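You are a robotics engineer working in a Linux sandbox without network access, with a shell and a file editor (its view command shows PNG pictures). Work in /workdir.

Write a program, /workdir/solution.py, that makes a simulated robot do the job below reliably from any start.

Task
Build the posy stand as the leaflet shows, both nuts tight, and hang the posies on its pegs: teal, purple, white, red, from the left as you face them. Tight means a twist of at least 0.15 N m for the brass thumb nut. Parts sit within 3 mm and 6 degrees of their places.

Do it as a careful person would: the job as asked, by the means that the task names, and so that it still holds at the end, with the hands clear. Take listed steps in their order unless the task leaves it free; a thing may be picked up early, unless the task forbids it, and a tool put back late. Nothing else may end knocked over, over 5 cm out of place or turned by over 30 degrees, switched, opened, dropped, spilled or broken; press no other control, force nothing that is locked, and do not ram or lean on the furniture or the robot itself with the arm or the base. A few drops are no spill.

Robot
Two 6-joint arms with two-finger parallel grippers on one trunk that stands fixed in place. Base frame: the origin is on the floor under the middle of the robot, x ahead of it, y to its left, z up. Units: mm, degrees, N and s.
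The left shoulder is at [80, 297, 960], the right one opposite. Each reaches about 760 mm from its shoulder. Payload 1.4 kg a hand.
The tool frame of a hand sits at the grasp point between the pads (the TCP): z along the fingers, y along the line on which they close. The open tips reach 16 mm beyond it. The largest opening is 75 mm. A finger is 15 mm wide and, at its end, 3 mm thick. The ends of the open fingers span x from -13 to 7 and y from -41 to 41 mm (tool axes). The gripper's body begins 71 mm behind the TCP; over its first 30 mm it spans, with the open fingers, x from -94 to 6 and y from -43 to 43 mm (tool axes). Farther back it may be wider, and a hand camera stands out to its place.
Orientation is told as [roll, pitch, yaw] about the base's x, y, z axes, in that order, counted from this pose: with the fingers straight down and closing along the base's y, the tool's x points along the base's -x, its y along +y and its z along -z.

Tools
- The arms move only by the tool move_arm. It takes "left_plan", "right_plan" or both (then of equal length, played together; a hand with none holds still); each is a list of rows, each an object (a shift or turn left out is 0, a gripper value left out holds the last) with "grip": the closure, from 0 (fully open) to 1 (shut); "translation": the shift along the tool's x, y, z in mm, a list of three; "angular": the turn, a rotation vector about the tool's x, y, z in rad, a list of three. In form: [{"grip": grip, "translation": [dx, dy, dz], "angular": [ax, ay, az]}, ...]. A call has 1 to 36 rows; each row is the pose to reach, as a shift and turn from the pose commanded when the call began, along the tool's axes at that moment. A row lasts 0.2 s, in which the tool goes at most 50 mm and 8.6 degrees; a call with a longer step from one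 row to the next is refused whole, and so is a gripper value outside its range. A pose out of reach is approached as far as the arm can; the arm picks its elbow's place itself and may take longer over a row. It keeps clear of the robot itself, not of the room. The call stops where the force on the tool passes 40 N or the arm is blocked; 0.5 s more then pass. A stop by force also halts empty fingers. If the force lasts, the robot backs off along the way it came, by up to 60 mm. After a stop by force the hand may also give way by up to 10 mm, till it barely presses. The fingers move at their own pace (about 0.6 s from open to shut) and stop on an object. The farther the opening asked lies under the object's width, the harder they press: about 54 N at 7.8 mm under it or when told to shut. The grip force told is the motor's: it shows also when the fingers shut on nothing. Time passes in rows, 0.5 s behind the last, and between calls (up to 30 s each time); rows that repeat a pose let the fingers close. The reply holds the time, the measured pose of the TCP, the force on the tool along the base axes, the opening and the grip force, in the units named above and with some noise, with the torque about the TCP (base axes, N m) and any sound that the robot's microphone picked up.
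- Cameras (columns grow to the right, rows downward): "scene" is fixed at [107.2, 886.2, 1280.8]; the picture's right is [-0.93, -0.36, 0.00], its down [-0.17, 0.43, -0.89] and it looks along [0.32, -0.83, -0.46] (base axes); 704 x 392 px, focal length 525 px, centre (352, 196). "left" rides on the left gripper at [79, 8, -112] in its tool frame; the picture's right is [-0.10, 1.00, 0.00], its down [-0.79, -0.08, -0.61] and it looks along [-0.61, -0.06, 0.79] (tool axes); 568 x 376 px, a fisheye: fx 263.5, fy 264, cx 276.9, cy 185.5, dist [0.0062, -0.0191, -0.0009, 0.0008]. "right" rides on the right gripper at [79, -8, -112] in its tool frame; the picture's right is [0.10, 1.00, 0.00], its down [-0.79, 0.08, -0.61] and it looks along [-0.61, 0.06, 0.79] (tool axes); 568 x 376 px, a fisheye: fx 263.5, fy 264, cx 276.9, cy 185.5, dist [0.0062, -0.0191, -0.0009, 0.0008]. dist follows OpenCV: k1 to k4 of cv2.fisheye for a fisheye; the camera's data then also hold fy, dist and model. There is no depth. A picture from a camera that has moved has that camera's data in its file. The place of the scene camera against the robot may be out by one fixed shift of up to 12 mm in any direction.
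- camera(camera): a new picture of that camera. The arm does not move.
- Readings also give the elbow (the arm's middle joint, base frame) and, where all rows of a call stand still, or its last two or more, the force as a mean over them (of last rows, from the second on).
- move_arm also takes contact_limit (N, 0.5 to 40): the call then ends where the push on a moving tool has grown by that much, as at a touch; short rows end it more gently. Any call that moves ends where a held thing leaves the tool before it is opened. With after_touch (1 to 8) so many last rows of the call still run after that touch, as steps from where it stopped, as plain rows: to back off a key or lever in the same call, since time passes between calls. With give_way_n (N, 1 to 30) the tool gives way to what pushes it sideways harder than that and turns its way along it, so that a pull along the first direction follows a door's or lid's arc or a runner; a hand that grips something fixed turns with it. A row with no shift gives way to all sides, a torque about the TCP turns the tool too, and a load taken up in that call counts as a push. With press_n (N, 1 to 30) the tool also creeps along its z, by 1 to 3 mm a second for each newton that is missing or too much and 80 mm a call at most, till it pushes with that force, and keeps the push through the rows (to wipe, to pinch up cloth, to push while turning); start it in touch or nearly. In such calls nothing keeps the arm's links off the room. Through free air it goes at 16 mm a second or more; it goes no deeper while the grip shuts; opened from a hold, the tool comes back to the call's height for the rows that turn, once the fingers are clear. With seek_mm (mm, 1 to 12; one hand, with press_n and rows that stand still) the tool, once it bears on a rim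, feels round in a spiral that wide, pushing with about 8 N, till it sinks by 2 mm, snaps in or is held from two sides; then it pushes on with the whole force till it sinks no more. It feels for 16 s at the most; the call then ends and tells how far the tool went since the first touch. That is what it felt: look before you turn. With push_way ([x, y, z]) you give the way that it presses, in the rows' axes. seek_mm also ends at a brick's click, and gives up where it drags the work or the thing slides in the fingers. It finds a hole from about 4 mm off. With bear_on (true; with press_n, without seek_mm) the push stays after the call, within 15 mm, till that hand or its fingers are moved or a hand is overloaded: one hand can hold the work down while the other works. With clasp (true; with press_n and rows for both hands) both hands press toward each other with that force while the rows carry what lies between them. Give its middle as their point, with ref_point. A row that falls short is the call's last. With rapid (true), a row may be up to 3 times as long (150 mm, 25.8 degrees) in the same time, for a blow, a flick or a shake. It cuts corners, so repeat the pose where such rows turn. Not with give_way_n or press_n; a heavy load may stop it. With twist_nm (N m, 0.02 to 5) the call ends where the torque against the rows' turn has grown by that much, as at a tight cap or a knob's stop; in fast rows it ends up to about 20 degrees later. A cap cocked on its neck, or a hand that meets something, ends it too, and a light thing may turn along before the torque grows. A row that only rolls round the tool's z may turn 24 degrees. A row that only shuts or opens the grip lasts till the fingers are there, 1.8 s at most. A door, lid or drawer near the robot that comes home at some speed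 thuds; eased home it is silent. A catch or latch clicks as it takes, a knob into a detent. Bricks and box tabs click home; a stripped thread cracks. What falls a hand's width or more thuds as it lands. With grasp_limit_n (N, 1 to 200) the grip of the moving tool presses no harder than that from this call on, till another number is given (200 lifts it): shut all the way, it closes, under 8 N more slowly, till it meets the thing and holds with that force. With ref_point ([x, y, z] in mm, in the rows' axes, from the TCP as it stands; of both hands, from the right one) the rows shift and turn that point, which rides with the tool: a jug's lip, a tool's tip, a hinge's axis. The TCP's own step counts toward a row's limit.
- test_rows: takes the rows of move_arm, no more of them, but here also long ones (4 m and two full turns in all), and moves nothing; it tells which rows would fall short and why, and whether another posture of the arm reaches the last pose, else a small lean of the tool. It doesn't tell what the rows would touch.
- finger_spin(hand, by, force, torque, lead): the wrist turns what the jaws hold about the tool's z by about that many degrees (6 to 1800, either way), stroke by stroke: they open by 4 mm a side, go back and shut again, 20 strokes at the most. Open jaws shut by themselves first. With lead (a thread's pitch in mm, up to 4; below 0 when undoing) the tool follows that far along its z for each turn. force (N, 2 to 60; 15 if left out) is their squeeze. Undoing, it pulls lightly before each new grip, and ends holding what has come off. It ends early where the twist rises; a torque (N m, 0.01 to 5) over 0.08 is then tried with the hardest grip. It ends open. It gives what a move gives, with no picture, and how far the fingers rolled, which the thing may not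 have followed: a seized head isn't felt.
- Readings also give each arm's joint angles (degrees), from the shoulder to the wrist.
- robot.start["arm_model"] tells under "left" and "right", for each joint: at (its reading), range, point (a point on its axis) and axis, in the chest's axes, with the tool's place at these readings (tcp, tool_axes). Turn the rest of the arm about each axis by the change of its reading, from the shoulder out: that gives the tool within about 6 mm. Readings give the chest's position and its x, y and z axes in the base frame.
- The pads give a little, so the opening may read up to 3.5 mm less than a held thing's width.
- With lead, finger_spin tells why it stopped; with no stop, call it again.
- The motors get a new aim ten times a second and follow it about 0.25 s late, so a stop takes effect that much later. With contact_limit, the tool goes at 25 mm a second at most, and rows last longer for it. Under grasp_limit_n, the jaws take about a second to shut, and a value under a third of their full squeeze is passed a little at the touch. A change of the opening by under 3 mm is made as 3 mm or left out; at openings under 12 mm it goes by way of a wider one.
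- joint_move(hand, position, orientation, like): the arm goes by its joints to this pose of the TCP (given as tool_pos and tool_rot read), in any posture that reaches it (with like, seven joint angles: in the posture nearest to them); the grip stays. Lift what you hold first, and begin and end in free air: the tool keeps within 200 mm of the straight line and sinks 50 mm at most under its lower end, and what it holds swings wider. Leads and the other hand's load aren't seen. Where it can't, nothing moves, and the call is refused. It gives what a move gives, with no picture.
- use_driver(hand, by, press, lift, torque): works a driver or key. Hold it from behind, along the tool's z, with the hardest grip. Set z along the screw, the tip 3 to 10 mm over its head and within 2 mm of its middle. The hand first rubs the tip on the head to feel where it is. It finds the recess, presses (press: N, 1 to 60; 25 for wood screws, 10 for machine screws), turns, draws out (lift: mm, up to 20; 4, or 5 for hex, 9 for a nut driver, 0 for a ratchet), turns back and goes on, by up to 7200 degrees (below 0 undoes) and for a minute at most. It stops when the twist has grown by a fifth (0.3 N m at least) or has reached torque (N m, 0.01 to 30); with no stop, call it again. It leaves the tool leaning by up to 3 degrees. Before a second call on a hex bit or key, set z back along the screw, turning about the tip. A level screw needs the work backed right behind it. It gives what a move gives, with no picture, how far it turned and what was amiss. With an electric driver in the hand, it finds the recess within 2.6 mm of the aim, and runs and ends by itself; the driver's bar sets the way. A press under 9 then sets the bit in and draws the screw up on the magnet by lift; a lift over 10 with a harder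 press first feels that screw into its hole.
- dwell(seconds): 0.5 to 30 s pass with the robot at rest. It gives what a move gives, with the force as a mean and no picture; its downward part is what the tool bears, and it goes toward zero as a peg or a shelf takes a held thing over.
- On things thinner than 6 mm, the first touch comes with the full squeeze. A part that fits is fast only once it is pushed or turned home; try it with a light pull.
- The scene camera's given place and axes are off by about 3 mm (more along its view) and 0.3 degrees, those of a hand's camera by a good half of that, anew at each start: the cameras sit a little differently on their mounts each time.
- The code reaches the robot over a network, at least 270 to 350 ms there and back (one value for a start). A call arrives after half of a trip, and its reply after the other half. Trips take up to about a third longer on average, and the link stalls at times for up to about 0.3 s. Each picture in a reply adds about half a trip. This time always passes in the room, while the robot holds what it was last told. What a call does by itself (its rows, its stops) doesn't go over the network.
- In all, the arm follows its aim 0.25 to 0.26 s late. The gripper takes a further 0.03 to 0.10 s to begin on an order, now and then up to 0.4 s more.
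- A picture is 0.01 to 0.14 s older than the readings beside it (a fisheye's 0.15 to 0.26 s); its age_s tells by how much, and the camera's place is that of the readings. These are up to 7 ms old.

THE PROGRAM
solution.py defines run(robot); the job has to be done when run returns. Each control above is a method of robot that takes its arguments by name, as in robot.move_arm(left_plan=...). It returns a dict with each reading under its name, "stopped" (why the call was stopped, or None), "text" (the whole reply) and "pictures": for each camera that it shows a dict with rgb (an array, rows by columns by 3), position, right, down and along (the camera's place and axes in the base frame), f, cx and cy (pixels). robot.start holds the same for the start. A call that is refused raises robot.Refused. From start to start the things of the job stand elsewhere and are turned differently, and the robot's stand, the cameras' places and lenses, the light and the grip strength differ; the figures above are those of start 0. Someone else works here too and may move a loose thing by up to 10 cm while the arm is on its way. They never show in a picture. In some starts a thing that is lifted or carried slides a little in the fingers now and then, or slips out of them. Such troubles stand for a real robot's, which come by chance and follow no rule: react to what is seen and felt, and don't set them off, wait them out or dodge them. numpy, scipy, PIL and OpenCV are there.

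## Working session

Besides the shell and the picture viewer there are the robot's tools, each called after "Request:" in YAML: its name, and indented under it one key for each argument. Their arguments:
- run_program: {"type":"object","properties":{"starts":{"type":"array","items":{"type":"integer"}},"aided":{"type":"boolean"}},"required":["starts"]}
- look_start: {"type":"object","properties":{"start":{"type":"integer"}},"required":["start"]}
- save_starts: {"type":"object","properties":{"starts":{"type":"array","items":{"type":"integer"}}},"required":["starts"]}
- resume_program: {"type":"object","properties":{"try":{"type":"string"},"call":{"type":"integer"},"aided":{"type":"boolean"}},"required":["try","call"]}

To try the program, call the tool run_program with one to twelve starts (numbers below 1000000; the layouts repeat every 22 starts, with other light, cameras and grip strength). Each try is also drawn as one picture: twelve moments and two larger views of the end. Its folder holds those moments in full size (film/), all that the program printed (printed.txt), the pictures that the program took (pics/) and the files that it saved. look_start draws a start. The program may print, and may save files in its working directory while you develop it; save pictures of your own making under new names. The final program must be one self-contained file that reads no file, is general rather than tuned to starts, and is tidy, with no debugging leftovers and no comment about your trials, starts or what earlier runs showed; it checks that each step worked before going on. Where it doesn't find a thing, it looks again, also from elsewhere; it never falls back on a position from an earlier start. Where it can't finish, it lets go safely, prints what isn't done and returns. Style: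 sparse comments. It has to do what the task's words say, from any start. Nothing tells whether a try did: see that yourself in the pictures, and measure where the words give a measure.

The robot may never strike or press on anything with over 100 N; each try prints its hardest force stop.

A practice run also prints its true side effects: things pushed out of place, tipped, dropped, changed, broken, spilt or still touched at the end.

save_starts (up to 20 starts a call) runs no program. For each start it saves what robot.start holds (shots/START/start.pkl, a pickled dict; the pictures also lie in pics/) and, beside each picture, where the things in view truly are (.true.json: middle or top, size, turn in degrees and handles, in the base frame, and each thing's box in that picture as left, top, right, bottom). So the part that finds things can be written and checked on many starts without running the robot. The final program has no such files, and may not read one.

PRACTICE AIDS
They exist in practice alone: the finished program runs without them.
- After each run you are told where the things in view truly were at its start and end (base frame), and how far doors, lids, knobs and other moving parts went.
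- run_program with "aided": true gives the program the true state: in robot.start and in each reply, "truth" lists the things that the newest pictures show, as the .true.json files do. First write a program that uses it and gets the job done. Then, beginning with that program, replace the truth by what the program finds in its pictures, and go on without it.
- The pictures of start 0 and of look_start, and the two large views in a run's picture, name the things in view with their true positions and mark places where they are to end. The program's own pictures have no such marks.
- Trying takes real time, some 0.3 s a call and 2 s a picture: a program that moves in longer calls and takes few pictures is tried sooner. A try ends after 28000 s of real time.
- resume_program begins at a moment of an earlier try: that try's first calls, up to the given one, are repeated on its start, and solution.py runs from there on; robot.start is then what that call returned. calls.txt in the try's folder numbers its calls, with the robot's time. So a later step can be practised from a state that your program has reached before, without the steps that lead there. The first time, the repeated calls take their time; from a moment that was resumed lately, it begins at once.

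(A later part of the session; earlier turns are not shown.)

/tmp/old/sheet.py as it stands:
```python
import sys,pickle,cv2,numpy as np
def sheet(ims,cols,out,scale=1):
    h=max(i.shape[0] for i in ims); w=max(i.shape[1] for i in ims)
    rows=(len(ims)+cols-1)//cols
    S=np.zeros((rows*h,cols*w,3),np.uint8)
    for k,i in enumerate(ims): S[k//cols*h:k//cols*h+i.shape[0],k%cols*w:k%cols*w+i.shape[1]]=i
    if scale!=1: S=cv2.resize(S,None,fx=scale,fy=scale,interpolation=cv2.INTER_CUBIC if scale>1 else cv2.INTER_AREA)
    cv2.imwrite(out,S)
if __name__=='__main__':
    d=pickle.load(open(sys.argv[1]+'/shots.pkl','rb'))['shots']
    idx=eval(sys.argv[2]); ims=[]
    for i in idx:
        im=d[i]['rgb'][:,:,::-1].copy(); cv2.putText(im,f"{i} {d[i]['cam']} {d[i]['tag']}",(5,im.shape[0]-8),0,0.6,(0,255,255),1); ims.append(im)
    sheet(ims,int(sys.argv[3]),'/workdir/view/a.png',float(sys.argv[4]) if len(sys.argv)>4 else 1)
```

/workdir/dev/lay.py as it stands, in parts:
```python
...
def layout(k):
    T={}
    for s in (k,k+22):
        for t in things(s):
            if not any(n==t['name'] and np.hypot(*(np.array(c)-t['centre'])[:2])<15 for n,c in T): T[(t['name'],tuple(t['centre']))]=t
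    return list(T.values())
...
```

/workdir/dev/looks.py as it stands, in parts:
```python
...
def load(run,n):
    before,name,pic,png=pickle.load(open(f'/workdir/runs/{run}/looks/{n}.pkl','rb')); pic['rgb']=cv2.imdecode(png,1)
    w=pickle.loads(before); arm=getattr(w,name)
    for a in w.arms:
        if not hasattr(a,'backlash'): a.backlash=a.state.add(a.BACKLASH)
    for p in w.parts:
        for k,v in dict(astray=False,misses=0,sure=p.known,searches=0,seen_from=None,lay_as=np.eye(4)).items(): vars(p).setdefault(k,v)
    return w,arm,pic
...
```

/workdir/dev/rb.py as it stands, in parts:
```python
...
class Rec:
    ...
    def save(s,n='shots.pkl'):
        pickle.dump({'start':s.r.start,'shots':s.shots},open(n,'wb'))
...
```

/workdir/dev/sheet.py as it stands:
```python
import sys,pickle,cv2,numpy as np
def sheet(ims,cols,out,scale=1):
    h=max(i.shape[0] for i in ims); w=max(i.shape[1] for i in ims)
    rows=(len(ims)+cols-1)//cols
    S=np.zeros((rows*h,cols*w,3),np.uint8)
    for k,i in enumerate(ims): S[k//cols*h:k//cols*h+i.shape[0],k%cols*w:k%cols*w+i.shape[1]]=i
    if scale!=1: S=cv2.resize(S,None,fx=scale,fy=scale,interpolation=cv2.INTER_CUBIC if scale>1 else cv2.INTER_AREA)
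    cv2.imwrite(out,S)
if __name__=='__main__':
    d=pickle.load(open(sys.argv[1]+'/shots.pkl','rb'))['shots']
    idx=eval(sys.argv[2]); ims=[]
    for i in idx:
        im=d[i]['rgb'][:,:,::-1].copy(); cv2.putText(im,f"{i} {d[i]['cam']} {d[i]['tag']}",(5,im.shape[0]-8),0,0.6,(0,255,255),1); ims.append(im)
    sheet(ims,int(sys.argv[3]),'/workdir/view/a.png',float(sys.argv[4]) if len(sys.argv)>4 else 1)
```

```bash
cd /workdir/dev; cat src/d_filter.py src/e_search.py
```

```text
# Estimation

class Filter:
    def __init__(self):
        self.x, self.P = np.zeros(0), np.zeros((0, 0))

    def add(self, deviation, mean=0.0):
        block = slice(len(self.x), len(self.x) + len(deviation))
        self.x, self.P = np.pad(self.x, (0, len(deviation))), np.pad(self.P, (0, len(deviation)))
        self.x[block], self.P[block, block] = mean, np.diag(np.square(deviation))
        return block

    def loosen(self, block, deviation, keep=1.0):
        self.x[block] *= keep
        self.P[block] *= keep
        self.P[:, block] *= keep
        root = np.diag(deviation) if np.ndim(deviation) == 1 else deviation
        self.P[block, block] += root @ root.T

    def between(self, a, b):
        """b's pose in the frame of a (None: the world), and its slope in b's frame."""
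        A, slope_a = a.locate() if a else (np.eye(4), 0)
        B, slope_b = b.locate()
        return inv(A) @ B, twists(inv(B)) @ (slope_b - slope_a)

    def doubt(self, a, bodies):
        """The bodies' poses in the frame of a, and their joint covariance."""
        poses, slopes = zip(*(self.between(a, b) for b in bodies))
        H = np.vstack(slopes)
        return poses, H @ self.P @ H.T + np.diag(np.tile(scatter(0.15, 0.05) ** 2, len(bodies)))

    def learn(self, a, b, T, info, pull):
        start = self.x.copy()
        for _ in range(2):
            now, H = self.between(a, b)
            gain = self.P @ H.T @ inv(np.eye(6) + info @ H @ self.P @ H.T)
            self.x = start + gain @ (pull + info @ (H @ (self.x - start) - nudge_of(inv(T) @ now)))
        self.P -= gain @ info @ H @ self.P
        self.P = (self.P + self.P.T) / 2


class Body:
    """A pose in the filter, riding on a parent (None: the world)."""

    def __init__(self, state, parent, local, deviation):
        self.state, self.parent, self.local = state, parent, local
        self.block = state.add(deviation)

    def locate(self):
        T, H = self.parent.locate() if self.parent else (np.eye(4), np.zeros((6, len(self.state.x))))
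        T = T @ self.offset
        H[:, self.block] += twists(T)
        return T, H

    @property
    def pose(self):
        return (self.parent.pose if self.parent else np.eye(4)) @ self.offset

    @property
    def offset(self):
        return self.local @ nudge(self.state.x[self.block])

    def reset(self, parent, local, deviation):
        self.parent, self.local = parent, local
        self.state.loosen(self.block, deviation, keep=0.0)

    def loosen(self, deviation):
        self.state.loosen(self.block, deviation)

    def rides_on(self, other):
        return self.parent is other or (isinstance(self.parent, Body) and self.parent.rides_on(other))


class Part(Body):
    """A part is known once a look has shown it, and sure once a second look agrees.

    Until then its odds tell for each of the PLACES how likely it is to lie there.
    One that has gone astray may lie on any side, or on something else.
    """
    PLACES = grid(np.arange(200, 690, 30), np.arange(-390, 460, 30), [TABLE])

    def __init__(self, state, kind, name):
        super().__init__(state, None, np.eye(4), np.ones(6))
        self.kind, self.name, self.known, self.sure, self.astray = kind, name, False, False, False
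        self.odds, self.misses, self.searches = np.ones(len(self.PLACES)), 0, 0
        self.seen_from, self.lay_as = None, np.eye(4)

    def near(self, point, radius):
        return np.exp(-0.5 * (norm(self.PLACES[:, :2] - point[:2], axis=1) / radius) ** 2)

    def lose(self):
        if self.sure:
            self.odds = 0.01 + self.near(carry(self.pose, self.kind.middle), 80)
            self.astray, self.misses, self.searches = self.kind is not BASE, 0, 0
        self.lay(self.pose, 40, 30)
        self.known = self.sure = False

    def lay(self, T, mm, degrees):
        """Starts afresh from a place on the table."""
        height, tilt = (0.8, 2.0) if self.kind is POSY else (0.15, 0.1)
        self.reset(None, lying(self.kind, T), scatter((mm, mm, height), (tilt, tilt, degrees)))
        self.known = True

    def take_up(self, T):
        if self.astray:
            self.reset(None, T, scatter(15, 10))
            self.known = True
        else:
            self.lay(T, 40, 15)


def upset(kind, T):
    return kind in (RAIL, NUT) and T[2, 2] < 0.75


def level(kind, T):
    """Maps motions about the part's centre, along the axes in which T is given, to its own frame."""
    return twists(pose(T[:3, :3].T, kind.centre))


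def lying(kind, T):
    return shift(T[0, 3], T[1, 3], TABLE + kind.rest) @ spin(Z, yaw_of(T))


def camera_pose(picture):
    u, _, v = np.linalg.svd(np.array([picture["right"], picture["down"], picture["along"]]).T)
    return pose(u @ v, picture["position"])


class Arm:
    """Where an arm truly is: its readings, corrected by the calibration in the filter."""
    STRAY, BACKLASH = scatter(0.7, 0.13), np.array([0.07, 0.015, 0.015, 0.03, 0.06, 0.06]) * DEG

    def __init__(self, state, name, side, start):
        self.state, self.name, self.side, self.chain = state, name, side, Chain((60, 300 * side, 960))
        self.offsets = state.add(np.array([2, 2, 2, 2.5, 2.5, 2.5]) * DEG, np.array([0, 1.3, 0, 0, 0, 0]) * DEG)
        self.flex = state.add(np.array([1e-3, 0.03, 0.03, 0.25, 0.3, 0.4]) * DEG,
                              np.array([0, 0.035, 0.01, 0.4, 0.6, 0.3]) * DEG)
        self.stand = state.add(scatter((7, 4, 4), (0.4, 0.7, 0.1)), scatter(0, (0, -1.3, 0)))
        self.stray, self.backlash = state.add(self.STRAY), state.add(self.BACKLASH)
        self.aim = self.reading(start)
        self.q, self.opening, self.held = self.chain.solve(self.aim)[0], start[name + "_gripper_width"], None
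        self.bias, self.twist = np.zeros(6), 0.0
        self.camera = Body(state, self, np.eye(4), scatter(1.5, 0.2))

    def reading(self, reply):
        return hand_pose(reply[self.name + "_tool_pos"], *reply[self.name + "_tool_rot"][::-1])

    def follow(self, T, driven):
        q = self.chain.solve(T)[0]
        if driven:
            for block, deviation, keep in ((self.stray, self.STRAY, np.exp(-norm(q - self.q) / 0.6 - 0.015)),
                                           (self.backlash, self.BACKLASH, 0.5)):
                self.state.loosen(block, deviation * np.sqrt(1 - keep ** 2), keep)
        self.q = q

    def frames(self, q, load=None):
        x, root = self.state.x, pose(p=self.chain.root)
        load = self.chain.weights(q.reshape(-1, 6)[-1]) if load is None else load
        angles = q + x[self.offsets] + x[self.backlash] + x[self.flex] * load
        frames = root @ nudge(x[self.stand]) @ inv(root) @ self.chain.frames(angles)
        frames[6] = frames[6] @ nudge(x[self.stray])
        return frames

    def locate(self):
        load = self.chain.weights(self.q)
        frames, H = self.frames(self.q, load), np.zeros((6, len(self.state.x)))
        H[:, self.offsets] = H[:, self.backlash] = self.chain.screws(frames)
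        H[:, self.flex] = H[:, self.offsets] * load
        H[:, self.stand], H[:, self.stray] = twists(pose(p=self.chain.root)), twists(frames[6])
        return frames[6], H

    @property
    def pose(self):
        return self.frames(self.q)[6]

    def joints(self, T):
        """The joint readings at which the tool truly is at T, and the room to the limits."""
        guess = T
        for _ in range(3):
            q = self.chain.solve(guess)[0]
            guess = self.chain.tool(q) @ inv(self.frames(q)[6]) @ T
        q, room = self.chain.solve(guess)
        return q, np.where(norm(place(self.frames(q)[6] - T), axis=-1) < 3, room, -9)

    def room(self, T):
        """A quick guess of that room."""
        x, root = self.state.x, pose(p=self.chain.root)
        return self.chain.solve(root @ inv(root @ nudge(x[self.stand])) @ T, x[self.offsets])[1]

    def pieces(self):
        """Convex clouds of points that cover the arm."""
        frames = self.frames(self.q)
        hand = [finger(s, self.opening, part) for s in (-1, 1) for part in (FINGER[:4], FINGER[3:])] + [PALM]
        ball = unit(grid(*[(-1, 0, 1)] * 3))
        return ([carry(frames[6], cloud) for cloud in hand],
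                [carry(frames[int(b[0])], b[1:4] + b[4] * ball) for b in BALLS])


# Finding things afresh

CELL, AREA = 3.0, box((150, -450), (780, 520))


@lru_cache(None)
def template(kind, yaw):
    """Weights on the table's grid: positive on the part's wood or brass, negative around it."""
    reach = int(np.abs(kind.boxes).max() / CELL) + 9
    ticks = np.arange(-reach, reach + 1) * CELL
    p = carry(spin(Z, -yaw), grid(ticks, ticks, [0]))[:, :2]
    away = np.min([box_distance(p, b[:, :2]) for b in kind.boxes], 0)
    core, band = np.min([box_distance(p, b[:, :2]) for b in kind.solids], 0) < -2, (away > 7) & (away < 19)
    if kind is POSY:
        ring = np.hypot(p[:, 0] - RING, p[:, 1])
        core = (box_distance(p, box((12, -4), (40, 4))) < 0) | (np.abs(ring - RING_RADIUS) < 2)
        band = (band & (p[:, 0] > 10)) | (ring < 6)
    return (core / core.sum() - band / band.sum()).reshape(len(ticks), -1).astype(np.float32)


def candidates(view, camera, kind, count=8):
    """Poses on the table at which the picture, seen from above, looks like the part."""
    margin = np.abs(kind.boxes).max() + 25
    xs, ys = (np.arange(lo - margin, hi + margin, CELL) for lo, hi in AREA.T)
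    cells = grid(xs, ys, [TABLE + 13]).reshape(len(xs), len(ys), 3)
    points = carry(inv(camera), cells)
    red, wood = np.moveaxis(sample(np.dstack([view.rgb[..., 0], view.wood]), view.project(points)), -1, 0)
    seen = view.shows(points) & (camera[2, 3] - TABLE > 0.35 * norm(points, axis=-1))
    if kind in (POST, RAIL) and (seen & (wood < 0.2)).any():
        pale = ramp(red / np.median(red[seen & (wood < 0.2)] + 1), 0.9, 1.4)
        wood = wood * (0.5 + 0.5 * (pale if kind is POST else 1 - pale))
    wood = np.where(seen, wood, 0.3).astype(np.float32)
    yaws = {"nut": [0], "base": range(0, 180, 4), "rail": range(0, 180, 3),
            "post": range(0, 360, 4), "posy": range(0, 360, 8)}[kind.name]
    merits = np.array([cv2.filter2D(wood, -1, template(kind, yaw)) for yaw in yaws])
    best = np.where(box_distance(cells[..., :2], AREA) < 0, merits.max(0), 0)
    for _ in range(count):
        i, j = np.unravel_index(best.argmax(), best.shape)
        if best[i, j] < 0.3:
            return
        T = shift(xs[i], ys[j], TABLE + kind.rest) @ spin(Z, yaws[merits[:, i, j].argmax()])
        yield T
        best[box_distance(carry(inv(T), cells)[..., :2], 0.6 * np.abs(kind.boxes).max((0, 1))[:2] * [[-1], [1]]) < 14] = 0


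def rests(kind, astray):
    """The ways in which a part may lie, in the frame of its usual one."""
    turns = spin(Z, (0, 180) if kind in (POST, RAIL) else [0])
    if astray and kind is RAIL:
        turns = np.vstack([turns @ spin(X, roll) for roll in (0, -90, 180)])
    if astray and kind is NUT:
        turns = np.vstack([spin(X, (0, 180)), shift(z=4) @ spin(Z, range(0, 360, 45)) @ spin(X, 90)])
    return pose(p=kind.middle) @ turns @ pose(p=-kind.middle)


def alike(kind, A, B):
    """Whether two poses show the part lying the same way."""
    axes = {NUT: [2], RAIL: [0, 2]}.get(kind, [0])
    return np.all((A[:3, axes] * B[:3, axes]).sum(0) > 0.85)


def merit(view, kind, edge):
    """How surely a fit shows this kind of part: it must be near, and match all along and in hue."""
    if not edge or edge.weight.sum() < 18:
        return 0.0
    r, g, b = np.median(sample(view.rgb, view.project(carry(edge.pose, kind.core)[None]))[0], 0)
    hue, far = (r - g) / max(r - b, 1), norm(carry(edge.pose, kind.centre)) - 450 - kind.length
    return (min(edge.match, edge.weakest + 0.3, edge.firm + 0.35, edge.share)
            - 2 * abs(hue - np.clip(hue, *kind.hues)) - max(far, 0) / 500)


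def tones(view, T, points, others=()):
    points = carry(T, points)
    seen = view.shows(points)
    for other, U in others:
        seen &= ~crosses(carry(inv(U), points), place(inv(U)), other.solids[0], 1)
    return sample(view.rgb, view.project(points[None]))[0][seen] if seen.mean() > 0.6 else None


def label_side(view, T, others):
    """+1 where the base's -y face bears the label, -1 where the other does, 0 where it can't be told."""
    eye = place(inv(T))
    side = -np.sign(eye[1])
    middle, ends = (tones(view, T, grid(xs, [-45 * side], (12, 15, 18)), others)
                    for xs in (np.arange(-36, 37, 4), (-110, -100, -90, -80, 80, 90, 100, 110)))
    if middle is None or ends is None or abs(eye[1]) - 45 < 0.3 * norm(eye):
        return 0
    contrast = np.percentile(middle[:, 2], 70) / np.percentile(ends[:, 2], 70)
    return side if contrast > 1.8 else -side if contrast < 1.4 else 0


def posy_colour(view, T):
    rgb = tones(view, T, grid(np.arange(-62, -22, 2), np.arange(-12, 13, 2), [6]))
    if rgb is None:
        return None
    r, g, b = rgb.T + 8
    shares = {"red": np.mean((r > 1.7 * g) & (g < 1.25 * b)), "purple": np.mean((b > 1.25 * g) & (r > 0.98 * g)),
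              "teal": np.mean((g > 1.18 * r) & (b > 1.12 * r) & (b < 1.15 * g))}
    colour = max(shares, key=shares.get)
    if shares[colour] > 0.25:
        return colour
    return "white" if shares[colour] < 0.15 and g.std() > 0.15 * g.mean() and np.mean(r > 1.25 * b) < 0.25 else None


class World:
    """The arms and the parts, kept up to date from pictures."""

    def __init__(self, start):
        self.state, self.rng = Filter(), np.random.default_rng(0)
        self.left, self.right = self.arms = [Arm(self.state, *a, start) for a in (("left", 1), ("right", -1))]
        self.base, self.rail = Part(self.state, BASE, "base"), Part(self.state, RAIL, "rail")
        self.posts = [Part(self.state, POST, "post") for _ in range(2)]
        self.nuts = [Part(self.state, NUT, "nut") for _ in range(2)]
        self.posies = [Part(self.state, POSY, colour) for colour in COLOURS]
        self.parts = [self.base, self.rail] + self.posts + self.posies + self.nuts

    def other(self, arm):
        return self.right if arm is self.left else self.left

    def view(self, arm, picture):
        view, to_camera = View(picture), inv(arm.camera.pose)
        for owner in self.arms:
            hand, rest = owner.pieces()
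            for cloud in hand + (rest[-6:-4] if owner is arm else rest):
                view.block(carry(to_camera, cloud))
        return view

    def around(self, arm, parts):
        to_camera = inv(arm.camera.pose)
        return [(p.kind, to_camera @ p.pose) for p in self.parts if p.known and p not in parts]

    def accept(self, arm, part, edge):
        # Errors of the models and the lens limit what one picture can tell.
        floor = np.diag(scatter(0.08 + 4e-4 * norm(place(edge.pose)), 0.06) ** 2)
        soften = inv(np.eye(6) + edge.info @ floor)
        self.state.learn(arm.camera, part, edge.pose, soften @ edge.info, soften @ edge.pull)

    def measure(self, view, arm, parts, strict=False):
        """For each part: True where it is seen, False where it should show but doesn't, else None."""
        poses, prior = self.state.doubt(arm.camera, parts)
        edges = fit(view, [(p.kind, T) for p, T in zip(parts, poses)], prior, self.around(arm, parts), self.rng)
        shown = {p: e for p, e in zip(parts, edges) if e and e.weight.sum() > 8}
        agreed = sum(e.weight.sum() * (e.match - 0.65) for e in shown.values()) > 0
        seen = dict.fromkeys(parts)
        for part, edge in shown.items():
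            part.edge = edge
            good = merit(view, part.kind, edge) > 0.78 if strict else agreed and edge.good
            seen[part] = True if good else False if edge.share > 0.5 else None
            if good:
                self.accept(arm, part, edge)
        return seen

    def recognise(self, view, camera, kind, T, astray, around):
        """Fits each way in which the part may lie at T. Gives the best fit, its merit and its lead over the others."""
        ray = place(camera) - carry(T, kind.centre)
        ray, starts = ray / ray[2], T @ rests(kind, astray)
        spread = np.diag(scatter((6, 6, 8), (2, 2, 4)))
        if astray:
            spread = np.c_[np.diag(scatter((5, 5, 4), (10, 10, 12) if kind.length < 200 else (4, 4, 4))), np.r_[8 * ray, 0, 0, 0]]
            if self.base.known and box_distance(carry(inv(self.base.pose), carry(T, kind.centre) + BASE_TOP * ray)[:2],
                                                BASE.solids[0][:, :2]) < kind.length / 3:
                starts = np.vstack([pose(p=height * ray) @ starts for height in (0, BASE_TOP / 2, BASE_TOP)])
        roots = [level(kind, start) @ spread for start in starts]
        fits = [fit(view, [(kind, inv(camera) @ start)], root @ root.T, around, self.rng)[0] for start, root in zip(starts, roots)]
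        best = max(fits, key=partial(merit, view, kind))
        rivals = [e.match for e in fits if best and e and not alike(kind, e.pose, best.pose)]
        return best, merit(view, kind, best), best and best.match - max(rivals, default=0)

    def search(self, view, arm, parts):
        """Looks for these parts of one kind, and takes up or makes sure of those that it finds."""
        kind, wanted, camera = parts[0].kind, list(parts), arm.camera.pose
        astray, bar = any(p.astray for p in parts), 0.78 - min(0.1, 0.004 * max(p.searches for p in parts))
        view = view.without([(k, U) for k, U in self.around(arm, parts) if k.length >= kind.length])
        for T in candidates(view, camera, kind):
            around = [(k, U) for k, U in self.around(arm, wanted) if not (astray and k is BASE)]
            best, worth, lead = self.recognise(view, camera, kind, T, astray, around)
            side = worth > bar and (label_side(view, best.pose, around) if kind is BASE else 1)
            if side < 0:
                best, = fit(view, [(kind, best.pose @ spin(Z, 180))], np.diag(scatter(0.6, 0.3) ** 2), around, self.rng)
            if not side or not best:
                continue
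            T, colour = camera @ best.pose, kind is POSY and posy_colour(view, best.pose)
            centre = carry(T, kind.centre)
            there = [p for p in self.parts if p.kind is kind and p.known and norm(carry(p.pose, kind.centre) - centre) < 18]
            for part in there or [p for p in wanted if not p.known]:
                if part in wanted and (kind is not POSY or colour == part.name):
                    if not there or not alike(kind, T, part.pose):
                        part.take_up(T)
                        part.seen_from = place(camera)
                        self.accept(arm, part, best)
                    part.sure = lead > 0.04 and unit(part.seen_from - centre) @ unit(place(camera) - centre) < 0.975
                    wanted.remove(part)
                    break
            if not wanted:
                return

    def observe(self, view, arm):
        """Updates all known parts and looks for the others. Gives the outcome for each."""
        known = [p for p in self.parts if p.known and (self.base.known or not p.rides_on(self.base))]
        seen = self.measure(view, arm, known) if known else {}
        for part in [p for p in known if seen[p] is False]:
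            seen.update(self.measure(view, arm, [part], not any(seen.values())))
            if seen[part] is False and not part.sure:
                part.lose()
                del seen[part]
        if any(seen.values()) or False not in seen.values():
            for kind in (RAIL, BASE, POST, POSY, NUT):
                missing = [p for p in self.parts if p.kind is kind and not p.sure]
                if missing:
                    self.search(view, arm, missing)
            for part in [p for p in self.parts if not p.known]:
                part.odds *= 1 - 0.8 * self.coverage(view, arm)
        return seen

    def coverage(self, view, arm):
        """How well the picture shows each place on the table and its surroundings."""
        camera = arm.camera.pose
        around = Part.PLACES[:, None] + grid((-55, 0, 55), (-55, 0, 55), [0])
        rays = place(camera) - Part.PLACES
        return (view.shows(carry(inv(camera), around)).all(1) * ramp(unit(rays)[:, 2], 0.45, 0.8)
                * ramp(norm(rays, axis=1), 520, 380))
```

```bash
cd /workdir/dev; sed -n 50,80p src/g_handling.py; cat harness.py; cat lg.sh; tail -40 ../runs/040*/printed.txt 2>/dev/null || ls /workdir
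```

```text
def raised(T, heights):
    """Each of the poses T at each of these heights above it."""
    return shift(z=np.array(heights, float)) @ T[..., None, :, :]


class Handler(Rig):
    """Finds, picks up and moves the parts."""

    def __init__(self, robot):
        super().__init__(robot)
        self.ground, self.goal, self.reserved, self.whim = None, None, [], 0.0

    def survey(self):
        world = self.world
        for arm in world.arms:
            self.park(arm)
            self.grip(arm, 0)
            arm.camera.local = inv(arm.chain.tool(arm.q)) @ camera_pose(self.picture(arm))
        views = [((340, 170, 1040), -20, -20, 0), ((400, 110, 1000), -35, -25, 15), ((330, 120, 930), 25, -25, -10),
                 ((400, 120, 900), -80, -10, 0), ((400, 150, 920), -20, -55, -15), ((330, 200, 890), -35, 8, 0)]
        for arm in world.arms:
            for (x, y, z), yaw, pitch, roll in views:
                self.travel(arm, hand_pose((x, y * arm.side, z), yaw * arm.side, pitch, roll * arm.side))
                self.look(arm)
            self.park(arm)
        for part in world.parts:
            self.find(part)
        self.bound_ground()

import sys,os,time,pickle,traceback
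import functools
os.environ['OPENBLAS_NUM_THREADS']='1'
import posy
from dv import *
import dv
class Spy:
    def __init__(s,robot,n=0):
        s.r=robot; s.n=n; s.start=robot.start; s.Refused=robot.Refused; s.t=robot.start['t']; s.f=open('log.txt','a'); s.truth=[]
    def log(s,*a): print(f'[{s.n} {s.t:.0f}]',*a,file=s.f,flush=True)
    def __getattr__(s,name):
        def f(**k):
            s.n+=1; r=getattr(s.r,name)(**k); s.t=r.get('t',s.t); s.last=r
            if r.get('truth'): s.truth=r['truth']
            if r.get('stopped'): s.log('STOPPED',r['stopped'])
            if 'sound' in r.get('text','') or 'heard' in r.get('text',''): s.log('SOUND',[l for l in r['text'].split('\n') if 'sound' in l or 'heard' in l])
            return r
        return f
S=None; J=None; MOT=[]; SB=[]
def log(*a): S.log(*a)
def say(*a): print(f'[{S.n} {S.t:.0f}]',*a,flush=True); S.log(*a)
def short(T): return str(np.r_[place(T),Rotation.from_matrix((T@spin(Y,180))[:3,:3]).as_euler('xyz',degrees=True)].round(1))
def instrument():
    R=posy.Rig; look=R.look; play=R.play
    def look2(self,arm):
        was=[(p.known,p.sure) for p in self.world.parts]; t=time.process_time(); before=pickle.dumps(self.world)
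        view,seen=look(self,arm); pic=S.last['pictures'][arm.name]
        os.makedirs('looks',exist_ok=True)
        pickle.dump((before,arm.name,{k:v for k,v in pic.items() if k!='rgb'},cv2.imencode('.png',pic['rgb'])[1]),open(f'looks/{S.n}.pkl','wb'))
        if S.last.get('truth'): json.dump(S.last['truth'],open(f'looks/{S.n}.json','w'))
        log('look',arm.name,' '.join(f"{p.name}{'+' if r else '!'}"+(f'{p.edge.match:.2f}/{p.edge.firm:.2f}' if getattr(p,'edge',0) else '') for p,r in seen.items() if r is not None),f'{time.process_time()-t:.1f}s')
        for p,(k,s) in zip(self.world.parts,was):
            if (p.known,p.sure)!=(k,s):
                c=carry(p.pose,p.kind.middle); tr=[x for x in S.last.get('truth') or [] if (p.name+' posy' if p.kind is POSY else p.name) in x['name']]
                tr=min(tr,key=lambda x:norm(x['centre']-c),default=None)
                (say if p.astray else log)('  ',p.name,'sure' if p.sure else 'known' if p.known else 'DROPPED',c.round(),'yaw %.0f tilt %.0f'%(yaw_of(p.pose),np.arccos(np.clip(p.pose[2,2],-1,1))/DEG),'| true',tr and (tr['centre'],tr['yaw'],tr['tilt']))
        return view,seen
    def play2(self,arm,path,grips=None,**o):
        q0=arm.q.copy(); c0=self.command(arm)
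        try: play(self,arm,path,grips,**o)
        finally:
            MOT.append((S.n,arm.name,q0,c0,np.array(path),arm.q.copy(),arm.held and arm.held.name))
            log('  play',arm.name,len(path),short(arm.pose),'lag',((self.command(arm)-arm.q)/DEG).round(2),'F',S.last.get(arm.name+'_contact_force'),'T',arm.twist,'w',arm.opening)
    R.look=look2; R.play=play2
    for cls in (posy.Handler,posy.Job):
        for name,f in list(vars(cls).items()):
            if callable(f) and name not in ('__init__','tightness','spots','in_the_way','make_way','post_costs','lying_parts','walls_and','stud','options','carry_to','post_options','posy_costs','posy_options','nut_options','rail_options','sweep','loose','coming','accessible','next_step','pinch','seize','fetch','make_ready','find','work','empty_hands','sees','unsettle','unfinished','withdraw','mount','let_go','plan') and not isinstance(f,staticmethod):
                def wrap_(f,name):
                    @functools.wraps(f)
                    def g(self,*a,**k):
                        log('>',name,*[x.name if hasattr(x,'name') else x for x in a if hasattr(x,'name') or isinstance(x,(int,float,str))])
                        try: return f(self,*a,**k)
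                        except posy.Setback as e:
                            if not hasattr(e,'told'):
                                e.told=1; say('SETBACK in',name,':',e); SB.append(str(e))
                                if SB.count(str(e))>(6 if 'slipped' in str(e) else 4): raise posy.DeadEnd('dev limit')
                            raise
                    return g
                setattr(cls,name,wrap_(f,name))
def mark(job,tag,quiet=False,**extra):
    r=job.robot; job.robot=None
    pickle.dump((S.n,job,extra),open(f'state_{tag}.pkl','wb')); job.robot=r; quiet or say('MARK',tag)
def begin(robot,state=None):
    global S,J
    instrument(); AFTER()
    if state:
        n,job,extra=pickle.load(open('/workdir/runs/'+state+'.pkl','rb')); S=Spy(robot,n); job.robot=S; job.extra=extra; upgrade(job)
    else: S=Spy(robot); job=posy.Job(S)
    J=job; return job
def end():
    pickle.dump(MOT,open('motion.pkl','wb')); say('END cpu',round(time.process_time()))
def truth(*names):
    return [(t['name'].split()[-1],t['centre'],t['yaw'],t['tilt']) for t in S.truth if any(n in t['name'] for n in names) and t['centre'][2]>(752 if 'base' in t['name'] else 770)]

def upgrade(job):
    for k,v in dict(complete=False,turned={n:0 for n in job.world.nuts}).items(): vars(job).setdefault(k,v)
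    for a in job.world.arms:
        if not hasattr(a,'backlash'): a.backlash=a.state.add(a.BACKLASH)
    for p in job.world.parts:
        for k,v in dict(astray=False,misses=0,sure=p.known,searches=0,seen_from=None,lay_as=np.eye(4)).items(): vars(p).setdefault(k,v)
class Until(Exception): pass
def go(robot,state=None,until=None):
    job=begin(robot,state); ns=job.next_step; names=[]
    def next_step():
        step=type(job).next_step(job); name=step[0].__name__
        del job.next_step; mark(job,f'{S.n}',quiet=True); job.next_step=next_step
        say('STEP',name,*[getattr(x,'name',x) for x in step[1:]])
        if name==until: raise Until
        return step
    job.next_step=next_step
    try: job.work(); say('DONE'); job.withdraw()
    except DeadEnd as e: say('FAILED',e,job.unfinished()); job.withdraw()
    except Until: pass
    finally: end()

def inject(p,most,seed):
    """dev only: let the carried part go early in its first travel"""
    rng=np.random.default_rng(seed); left=[most]; count={}
    play=posy.Rig.play; seize=posy.Handler.seize
    def seize2(self,arm,part,G): count[arm.name]=0; return seize(self,arm,part,G)
    def play3(self,arm,path,grips=None,**o):
        if arm.held and not grips:
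            count[arm.name]=count.get(arm.name,9)+1
            if count[arm.name]==2 and len(path)>14 and left[0]>0 and rng.random()<p.get(arm.held.kind.name,0):
                left[0]-=1; k=int(rng.integers(5,min(len(path)-6,30))); part=arm.held
                play(self,arm,path[:k+2],[1.0]*k+[0.45]*2,grasp_limit_n=200); say('INJECT',part.name,'at',place(arm.pose).round())
                self.grip(arm,0)
                if arm.opening<part.kind.width-6:
                    arm.held=None; part.lose(); raise posy.Setback('the %s slipped out'%part.name)
                path=path[k+2:]
        return play(self,arm,path,grips,**o)
    posy.Rig.play=play3; posy.Handler.seize=seize2
def drops(robot,state=None,until=None,p=dict(post=.4,rail=.5,nut=.5,posy=.35),most=7,seed=None):
    import zlib
    global AFTER
    AFTER=lambda: inject(p,most,zlib.crc32(str(robot.start['left_tool_pos']).encode()+robot.start['pictures']['scene']['rgb'].tobytes()) if seed is None else seed)
    go(robot,state,until)
AFTER=lambda:None
#!/bin/bash
# lg.sh RUN from to [width]
awk -v a=$2 -v b=$3 '{split($1,x,"["); if (x[2]+0>=a && x[2]+0<=b) print}' /workdir/runs/$1/log.txt | cut -c1-${4:-170}
start [([238.0, 91.0, 755.0], -154.0, 91), ([327.0, 181.0, 747.0], 91.0, 0)]
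1010.9 22.8 31.2 [243.2, 80.6, 761.3] []
19 [([237.0, 91.0, 754.0], -154.0, 91), ([327.0, 181.0, 747.0], 91.0, 0)]
1012.6 23.6 9.2 [243.4, 80.7, 760.8] []
22 [([237.0, 91.0, 754.0], -154.0, 91), ([327.0, 181.0, 747.0], 91.0, 0)]
1014.9 25.5 0.1 [244.1, 80.8, 761.1] ['heard: thud']
25 [([182.0, 35.0, 53.0], -7.0, 180), ([327.0, 181.0, 747.0], 91.0, 0)]
1016.8 28.5 0.0 [243.2, 81.0, 761.7] []
28 [([182.0, 35.0, 53.0], -7.0, 180), ([327.0, 181.0, 747.0], 91.0, 0)]
1018.5 32.3 0.1 [243.2, 81.2, 761.9] []
32 [([182.0, 35.0, 53.0], -7.0, 180), ([327.0, 181.0, 747.0], 91.0, 0)]
```

```bash
cd /workdir/runs; ls | tail -12; ls 040*/ 040*/pics | head -50; ls 038*/ ; cat 040*/calls.txt | tail -20; cat /workdir/solution.py
```

```text
035_start229
035_start233
035_start234
035_start235
035_start236
035_start237
036_start238
036_start239
037_start226
038_start226
039_start226
040_start226
040_start226/:
calls.txt
film
film.png
pics
printed.txt
solution.py

040_start226/pics:
388_right.json
388_right.png
390_right.json
390_right.png
392_right.json
392_right.png
394_right.json
394_right.png
396_right.json
396_right.png
398_right.json
398_right.png
calls.txt
film
film.png
log.txt
looks
motion.pkl
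pics
printed.txt
solution.py
state_253.pkl
state_314.pkl
322 986.6 s move_arm
323 990.3 s move_arm
324 991.8 s move_arm
325 994.4 s move_arm
326 1002.9 s move_arm
327 1003.2 s camera
328 1004.0 s camera
329 1007.1 s move_arm
330 1009.2 s move_arm
331 1009.5 s camera
332 1010.9 s move_arm
333 1011.2 s camera
334 1012.6 s move_arm
335 1013.0 s camera
336 1014.9 s move_arm
337 1015.2 s camera
338 1016.8 s move_arm
339 1017.1 s camera
340 1018.5 s move_arm
341 1018.8 s camera
def run(robot):
    def show(tag):
        r=robot.camera(camera='right'); print(tag,[(t['centre'],t['yaw'],t['tilt']) for t in r['truth'] if 'nut' in t['name']])
    show('start')
    for w in (19,22,25,28,32):
        r=robot.move_arm(right_plan=[{'grip':1-w/75}]*2); print(r['t'],r['right_gripper_width'],r['right_grasp_force'],r['right_tool_pos'],[l for l in r['text'].split('\n') if 'heard' in l]); show(w)
```

```bash
cd /workdir/runs/040_start226; python3 -c "
from PIL import Image
ims=[Image.open(f'pics/{n}_right.png') for n in (388,392,394)]
w,h=ims[0].size
o=Image.new('RGB',(w*2,h*2))
for i,im in enumerate(ims): o.paste(im,((i%2)*w,(i//2)*h))
o=o.resize((w*3,h*3)); o.save('/workdir/view/a.png')"; ls film
```

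```text
00_1007s.png
01_1007s.png
02_1007s.png
03_1007s.png
04_1007s.png
05_1007s.png
06_1019s.png
07_1019s.png
08_1019s.png
09_1019s.png
10_1019s.png
11_1019s.png
```

View /workdir/view/a.png

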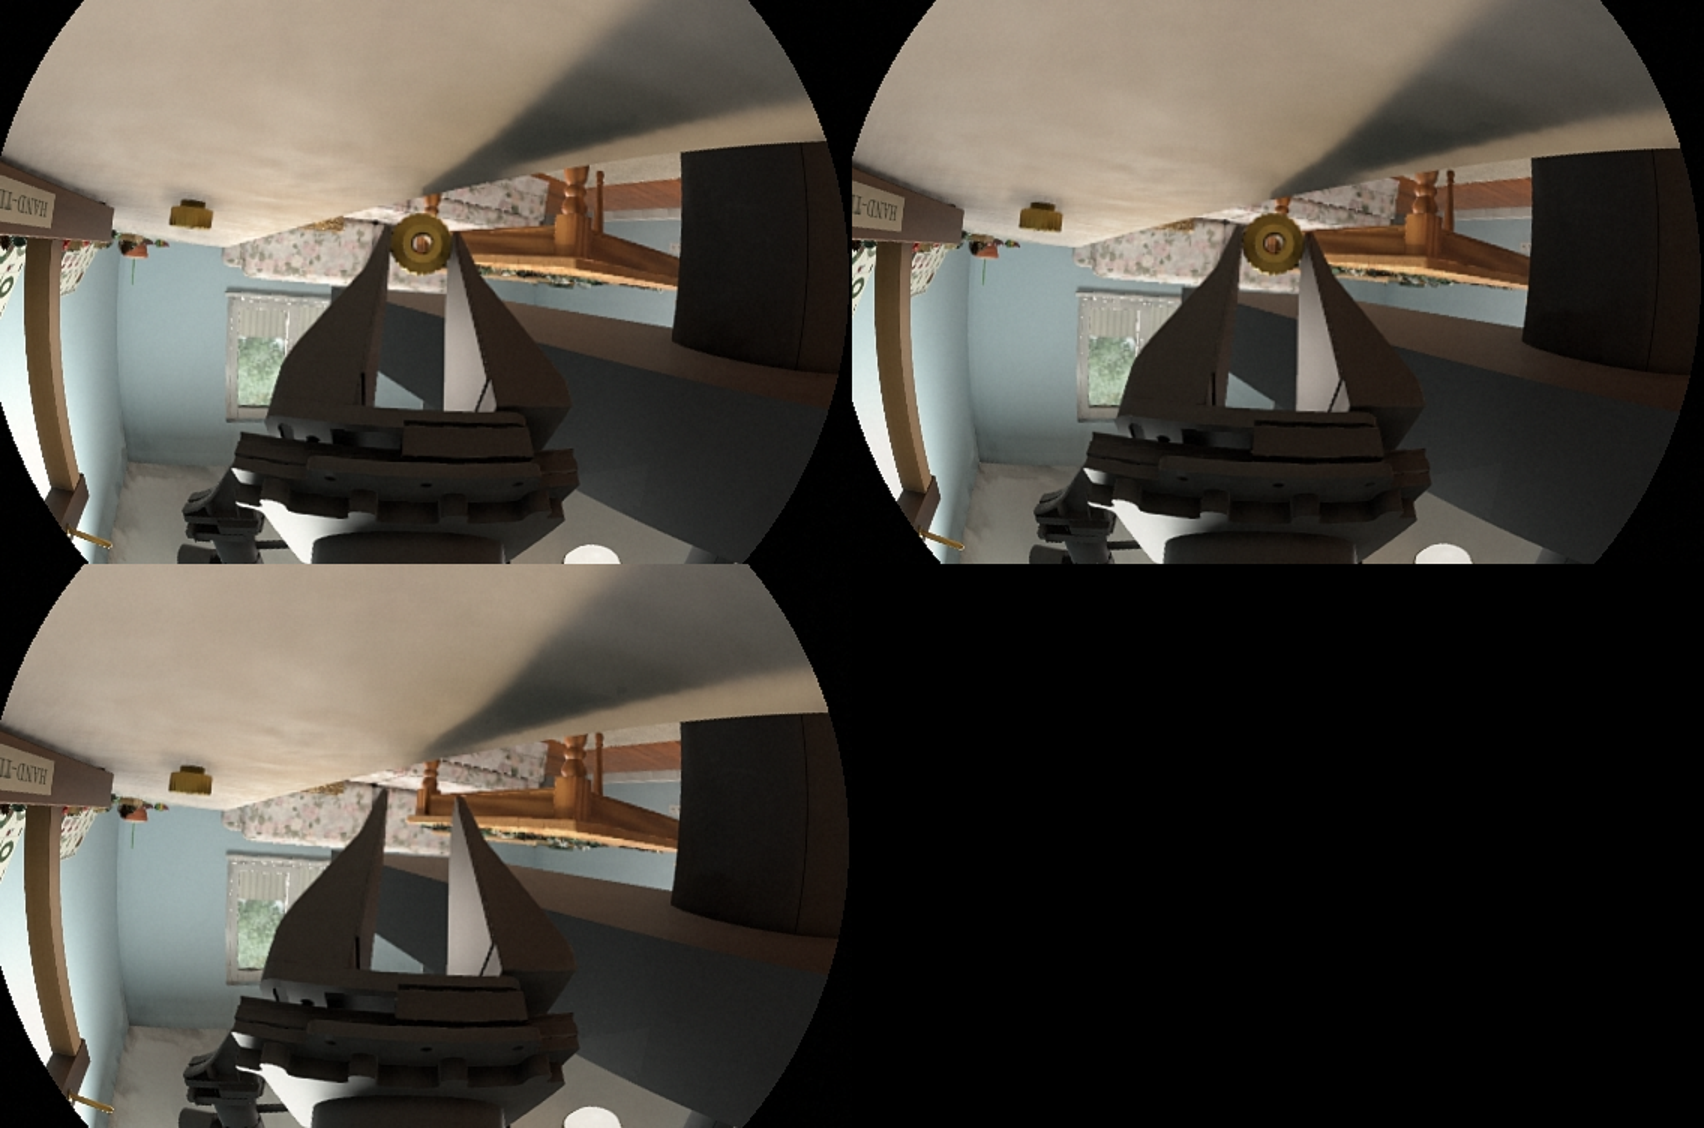

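View /workdir/runs/040_start226/film.png

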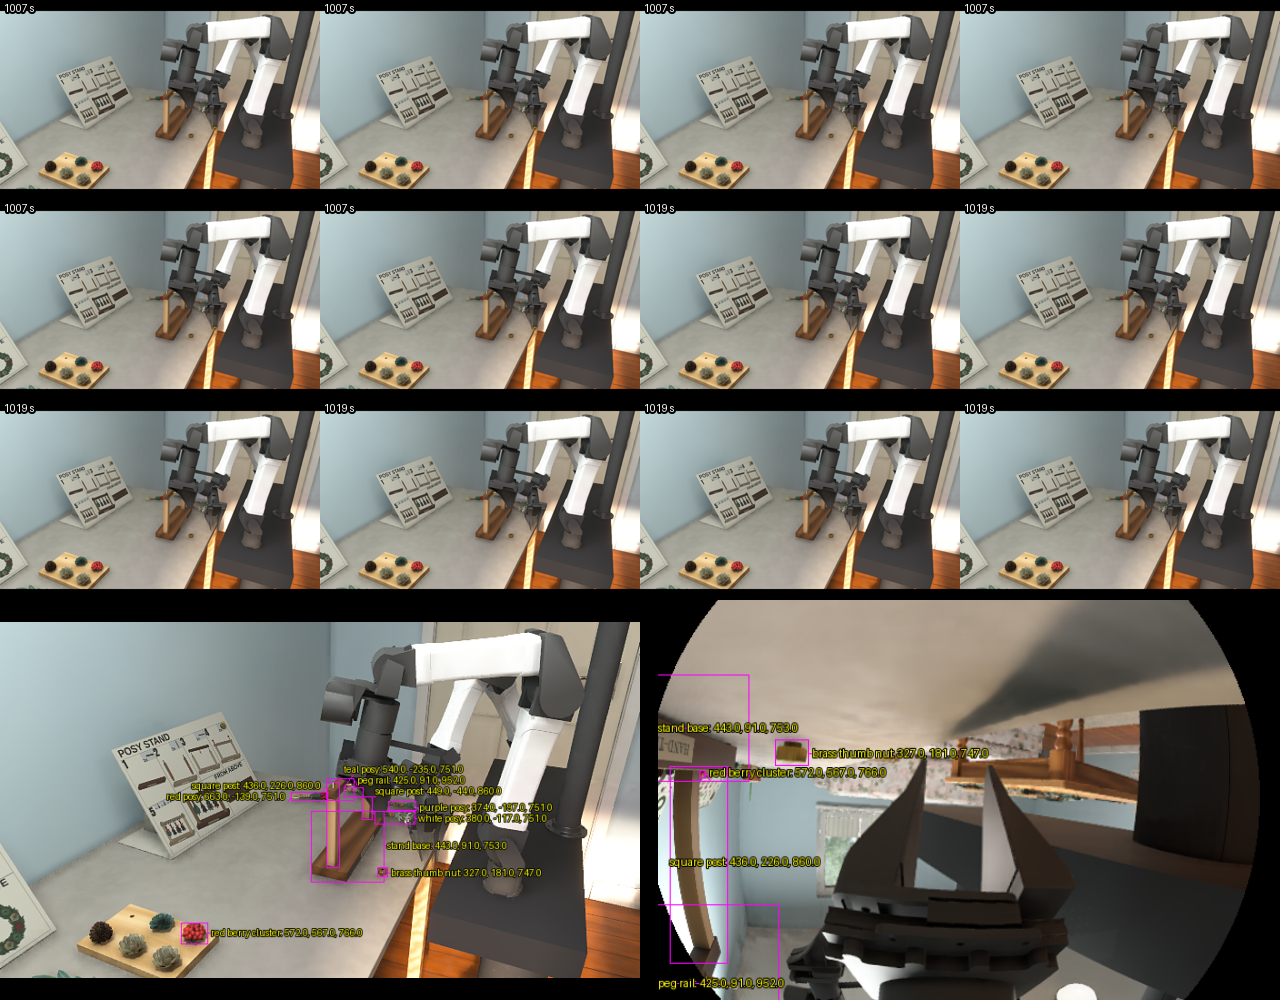

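```bash
cd /workdir; ls shots | head -50; ls shots/4 shots/4/pics; cat shots/6/pics/000_scene.true.json | head -c 3000; cat dev/top.py; cat dev/lay.py; cat dev/dv.py
```

```text
0
1
10
11
12
13
14
15
16
17
18
19
2
20
21
22
23
24
25
26
27
28
29
3
30
31
32
33
34
35
36
37
38
39
4
5
6
7
8
9
shots/4:
pics
start.pkl

shots/4/pics:
000_left.json
000_left.png
000_left.true.json
000_right.json
000_right.png
000_right.true.json
000_scene.json
000_scene.png
000_scene.true.json
{"time_s": 0.0, "things": [{"name": "stand base", "centre": [614.0, 98.0, 753.0], "size": [320.0, 90.0, 26.0], "yaw": -98.0, "tilt": 0, "foot_top_z": [740.0, 766.0], "box": [230, 227, 344, 274]}, {"name": "square post", "centre": [558.0, 304.0, 751.0], "size": [22.0, 22.0, 229.0], "yaw": -87.0, "tilt": 90, "foot_top_z": [740.0, 762.0], "box": [216, 270, 319, 295]}, {"name": "square post", "centre": [560.0, 367.0, 751.0], "size": [22.0, 22.0, 229.0], "yaw": -98.0, "tilt": 90, "foot_top_z": [740.0, 762.0], "box": [203, 277, 296, 310]}, {"name": "peg rail", "centre": [464.0, 97.0, 751.0], "size": [304.0, 56.0, 22.0], "yaw": -91.0, "tilt": 0, "foot_top_z": [740.0, 762.0], "box": [306, 235, 376, 283]}, {"name": "teal posy", "centre": [540.0, -235.0, 751.0], "size": [48.0, 22.0, 138.0], "yaw": -87.0, "tilt": 90, "foot_top_z": [740.0, 762.0], "box": [350, 218, 394, 227]}, {"name": "purple posy", "centre": [374.0, -197.0, 751.0], "size": [48.0, 22.0, 138.0], "yaw": -82.0, "tilt": 90, "foot_top_z": [740.0, 762.0], "box": [399, 227, 451, 237]}, {"name": "white posy", "centre": [380.0, -117.0, 751.0], "size": [48.0, 22.0, 138.0], "yaw": -86.0, "tilt": 90, "foot_top_z": [740.0, 762.0], "box": [387, 233, 441, 246]}, {"name": "red posy", "centre": [663.0, -139.0, 751.0], "size": [48.0, 22.0, 138.0], "yaw": -63.0, "tilt":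 90, "foot_top_z": [740.0, 762.0], "box": [295, 220, 344, 230]}, {"name": "brass thumb nut", "centre": [350.0, 94.0, 747.0], "size": [24.0, 24.0, 14.0], "yaw": 57.0, "tilt": 0, "foot_top_z": [740.0, 754.0], "box": [392, 261, 403, 269]}, {"name": "brass thumb nut", "centre": [327.0, 181.0, 747.0], "size": [24.0, 24.0, 14.0], "yaw": 91.0, "tilt": 0, "foot_top_z": [740.0, 754.0], "box": [389, 274, 401, 284]}]}from dv import *
COL={'teal':(160,160,0),'purple':(200,0,160),'white':(120,120,120),'red':(0,0,255),'nut':(0,170,220),'post':(0,170,220),'rail':(20,60,120),'base':(20,60,120)}
def top(job,extra=(),title='',sc=2.4):
    im=np.full((int(700/sc),int(1000/sc),3),255,np.uint8); P=lambda p:np.int32(np.c_[(550-p[:,1])/sc,(780-p[:,0])/sc])
    for x in (160,400,600): cv2.polylines(im,[P(np.array([[x,-600],[x,800]]))],False,(220,220,220))
    cv2.polylines(im,[P(np.array([[0,0],[900,0]]))],False,(220,220,220))
    def poly(T,b,c,t=1): cv2.polylines(im,[cv2.convexHull(P(carry(T,corners(b))))],True,c,t)
    if job.ground is not None:
        for g in np.reshape(job.ground,(-1,2,2)): poly(np.eye(4),np.c_[g,[0,0]],(0,200,0))
    for T,b in extra: poly(T,b,(255,210,210))
    for p in job.world.parts:
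        for b in p.kind.boxes: poly(p.pose,b,COL[p.name])
    poly(job.world.base.pose,box((-40,-46,0),(40,-44,0)),(0,0,0),2)
    cv2.putText(im,title,(3,14),0,0.45,(0,0,0)); cv2.rectangle(im,(0,0),(im.shape[1]-1,im.shape[0]-1),(0,0,0))
    return im
import json,glob,numpy as np,cv2,sys
sys.path.insert(0,'/workdir/dev')
from sheet import sheet
def things(s):
    T={}
    for f in sorted(glob.glob(f'/workdir/shots/{s}/pics/*.true.json')):
        for t in json.load(open(f))['things']: T[(t['name'],tuple(t['centre']))]=t
    return list(T.values())
def layout(k):
    T={}
    for s in (k,k+22):
        for t in things(s):
            if not any(n==t['name'] and np.hypot(*(np.array(c)-t['centre'])[:2])<15 for n,c in T): T[(t['name'],tuple(t['centre']))]=t
    return list(T.values())
if __name__=='__main__':
    ims=[]
    for k in range(22):
        im=np.full((250,330,3),255,np.uint8); P=lambda p:np.int32(np.c_[165-(p[:,1]-100)/3.6,250-p[:,0]/3.6])
        for x in (200,400,600,800): cv2.polylines(im,[P(np.array([[x,-600],[x,800]]))],False,(220,220,220))
        cv2.polylines(im,[P(np.array([[0,0],[900,0]]))],False,(220,220,220))
        for y in(-300,300): cv2.circle(im,tuple(map(int,P(np.array([[60,y]]))[0])),4,(0,0,0),-1)
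        L=layout(k)
        for t in L:
            s=t['size']; sx,sy=(s[0],s[2]) if t['tilt']==90 else s[:2]
            a=np.radians(t['yaw']); R=np.array([[np.cos(a),-np.sin(a)],[np.sin(a),np.cos(a)]])
            c=np.array([[-1,-1],[1,-1],[1,1],[-1,1]])*[sx/2,sy/2]@R.T+t['centre'][:2]
            n=t['name']; col=(160,160,0) if n=='teal posy' else (200,0,160) if n=='purple posy' else (120,120,120) if n=='white posy' else (0,0,255) if n=='red posy' else (0,170,220) if 'nut' in n or 'post' in n else (20,60,120) if 'rail' in n or 'base' in n else (0,200,0)
            cv2.polylines(im,[P(c)],True,col,1)
            if 'rail' in n or 'base' in n: cv2.polylines(im,[P(c[:2])],True,col,3)
        cv2.putText(im,f'{k} n={len(L)}',(3,14),0,0.5,(0,0,0)); cv2.rectangle(im,(0,0),(329,249),(0,0,0)); ims.append(im)
    sheet(ims,5,'/workdir/view/a.png')
from posy import *
import pickle,json,glob
np.set_printoptions(precision=2,suppress=True,linewidth=190)
def true_pose(t):
    n=t['name'];c=np.array(t['centre']);y=t['yaw']
    if 'stand base' in n: return 'base',pose(p=c-[0,0,13])@spin(Z,y)
    if 'square post' in n: return 'post',pose(p=c)@spin(Z,y+90)@shift(-114.5)
    if 'peg rail' in n: return 'rail',pose(p=c-[0,0,11])@spin(Z,y)@shift(0,17)
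    if 'thumb' in n: return 'nut',pose(p=c-[0,0,7])
    if n.endswith(' posy'): return n.split()[0],pose(p=c)@spin(Z,y+90)
    return None,None
def truths(things): return [(k,T) for k,T in map(true_pose,things) if k]
def errors(w,tr):
    out=[]
    for p in w.parts:
        c=[T for k,T in tr if k==p.name]
        if not p.known: out.append((p.name,None)); continue
        if not c: out.append((p.name,'?')); continue
        P=p.pose; T=min(c,key=lambda T:norm(place(T-P)))
        out.append((p.name,np.r_[place(P-T)[:2],0 if p.kind is NUT else wrap(yaw_of(P)-yaw_of(T))]))
    return out
def overlay(w,arm,view,rgb,sc=2,parts=None):
    im=cv2.resize(rgb[:,:,::-1].copy(),None,fx=sc,fy=sc,interpolation=cv2.INTER_CUBIC)
    m=cv2.resize((view.free<9e3).astype(np.uint8),None,fx=sc,fy=sc,interpolation=cv2.INTER_NEAREST)
    cv2.drawContours(im,cv2.findContours(m,cv2.RETR_LIST,cv2.CHAIN_APPROX_NONE)[0],-1,(255,128,0),1)
    for p in parts or w.parts:
        if not p.known: continue
        e=trace(view,p.kind,inv(arm.camera.pose)@p.pose,w.around(arm,[p]))
        if e is None: continue
        off,q=view.edges(e.uv,e.normal,e.sort,2)
        for uv,o,k in zip(e.uv,off,q):
            cv2.circle(im,tuple(np.int32(((uv+.5)*sc-.5)*16)),20,(0,255,0) if abs(o)<1 and k>0.3 else (0,0,255),-1,cv2.LINE_AA,4)
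    return im
Kind.__reduce__=lambda s:s.name.upper()
```

```bash
cd /workdir/dev; export OMP_NUM_THREADS=1 OPENBLAS_NUM_THREADS=1; cat > tb.py <<'E'
import pickle,numpy as np,cv2,sys
from lay import layout
from sheet import sheet
ims=[]
for k in range(22):
    st=pickle.load(open(f'/workdir/shots/{k}/start.pkl','rb')); pic=st['pictures']['scene']
    sc=3.0
    xs=np.arange(850,0,-sc); ys=np.arange(620,-480,-sc)
    P=np.stack(np.broadcast_arrays(xs[:,None],ys[None],740.),-1)-pic['position']
    z=P@np.array(pic['along']); u=pic['f']*(P@np.array(pic['right']))/z+pic['cx']; v=pic['f']*(P@np.array(pic['down']))/z+pic['cy']
    im=cv2.remap(pic['rgb'][:,:,::-1].copy(),u.astype('f'),v.astype('f'),cv2.INTER_LINEAR)
    Q=lambda p:np.int32(np.c_[(620-p[:,1])/sc,(850-p[:,0])/sc])
    for x in (100,200,300): cv2.polylines(im,[Q(np.array([[x,-600],[x,800]]))],False,(255,255,0))
    L=layout(k); lo=1e9
    for t in L:
        s=t['size']; sx,sy=(s[0],s[2]) if t['tilt']==90 else s[:2]
        a=np.radians(t['yaw']); R=np.array([[np.cos(a),-np.sin(a)],[np.sin(a),np.cos(a)]])
        c=np.array([[-1,-1],[1,-1],[1,1],[-1,1]])*[sx/2,sy/2]@R.T+t['centre'][:2]
        cv2.polylines(im,[Q(c)],True,(0,255,0),1); lo=min(lo,c[:,0].min())
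    cv2.putText(im,f'{k} min x {lo:.0f}',(3,14),0,0.5,(0,0,255),2); ims.append(im)
sheet(ims,5,'/workdir/view/a.png')
E
python3 tb.py
```

```text
(no output)
```

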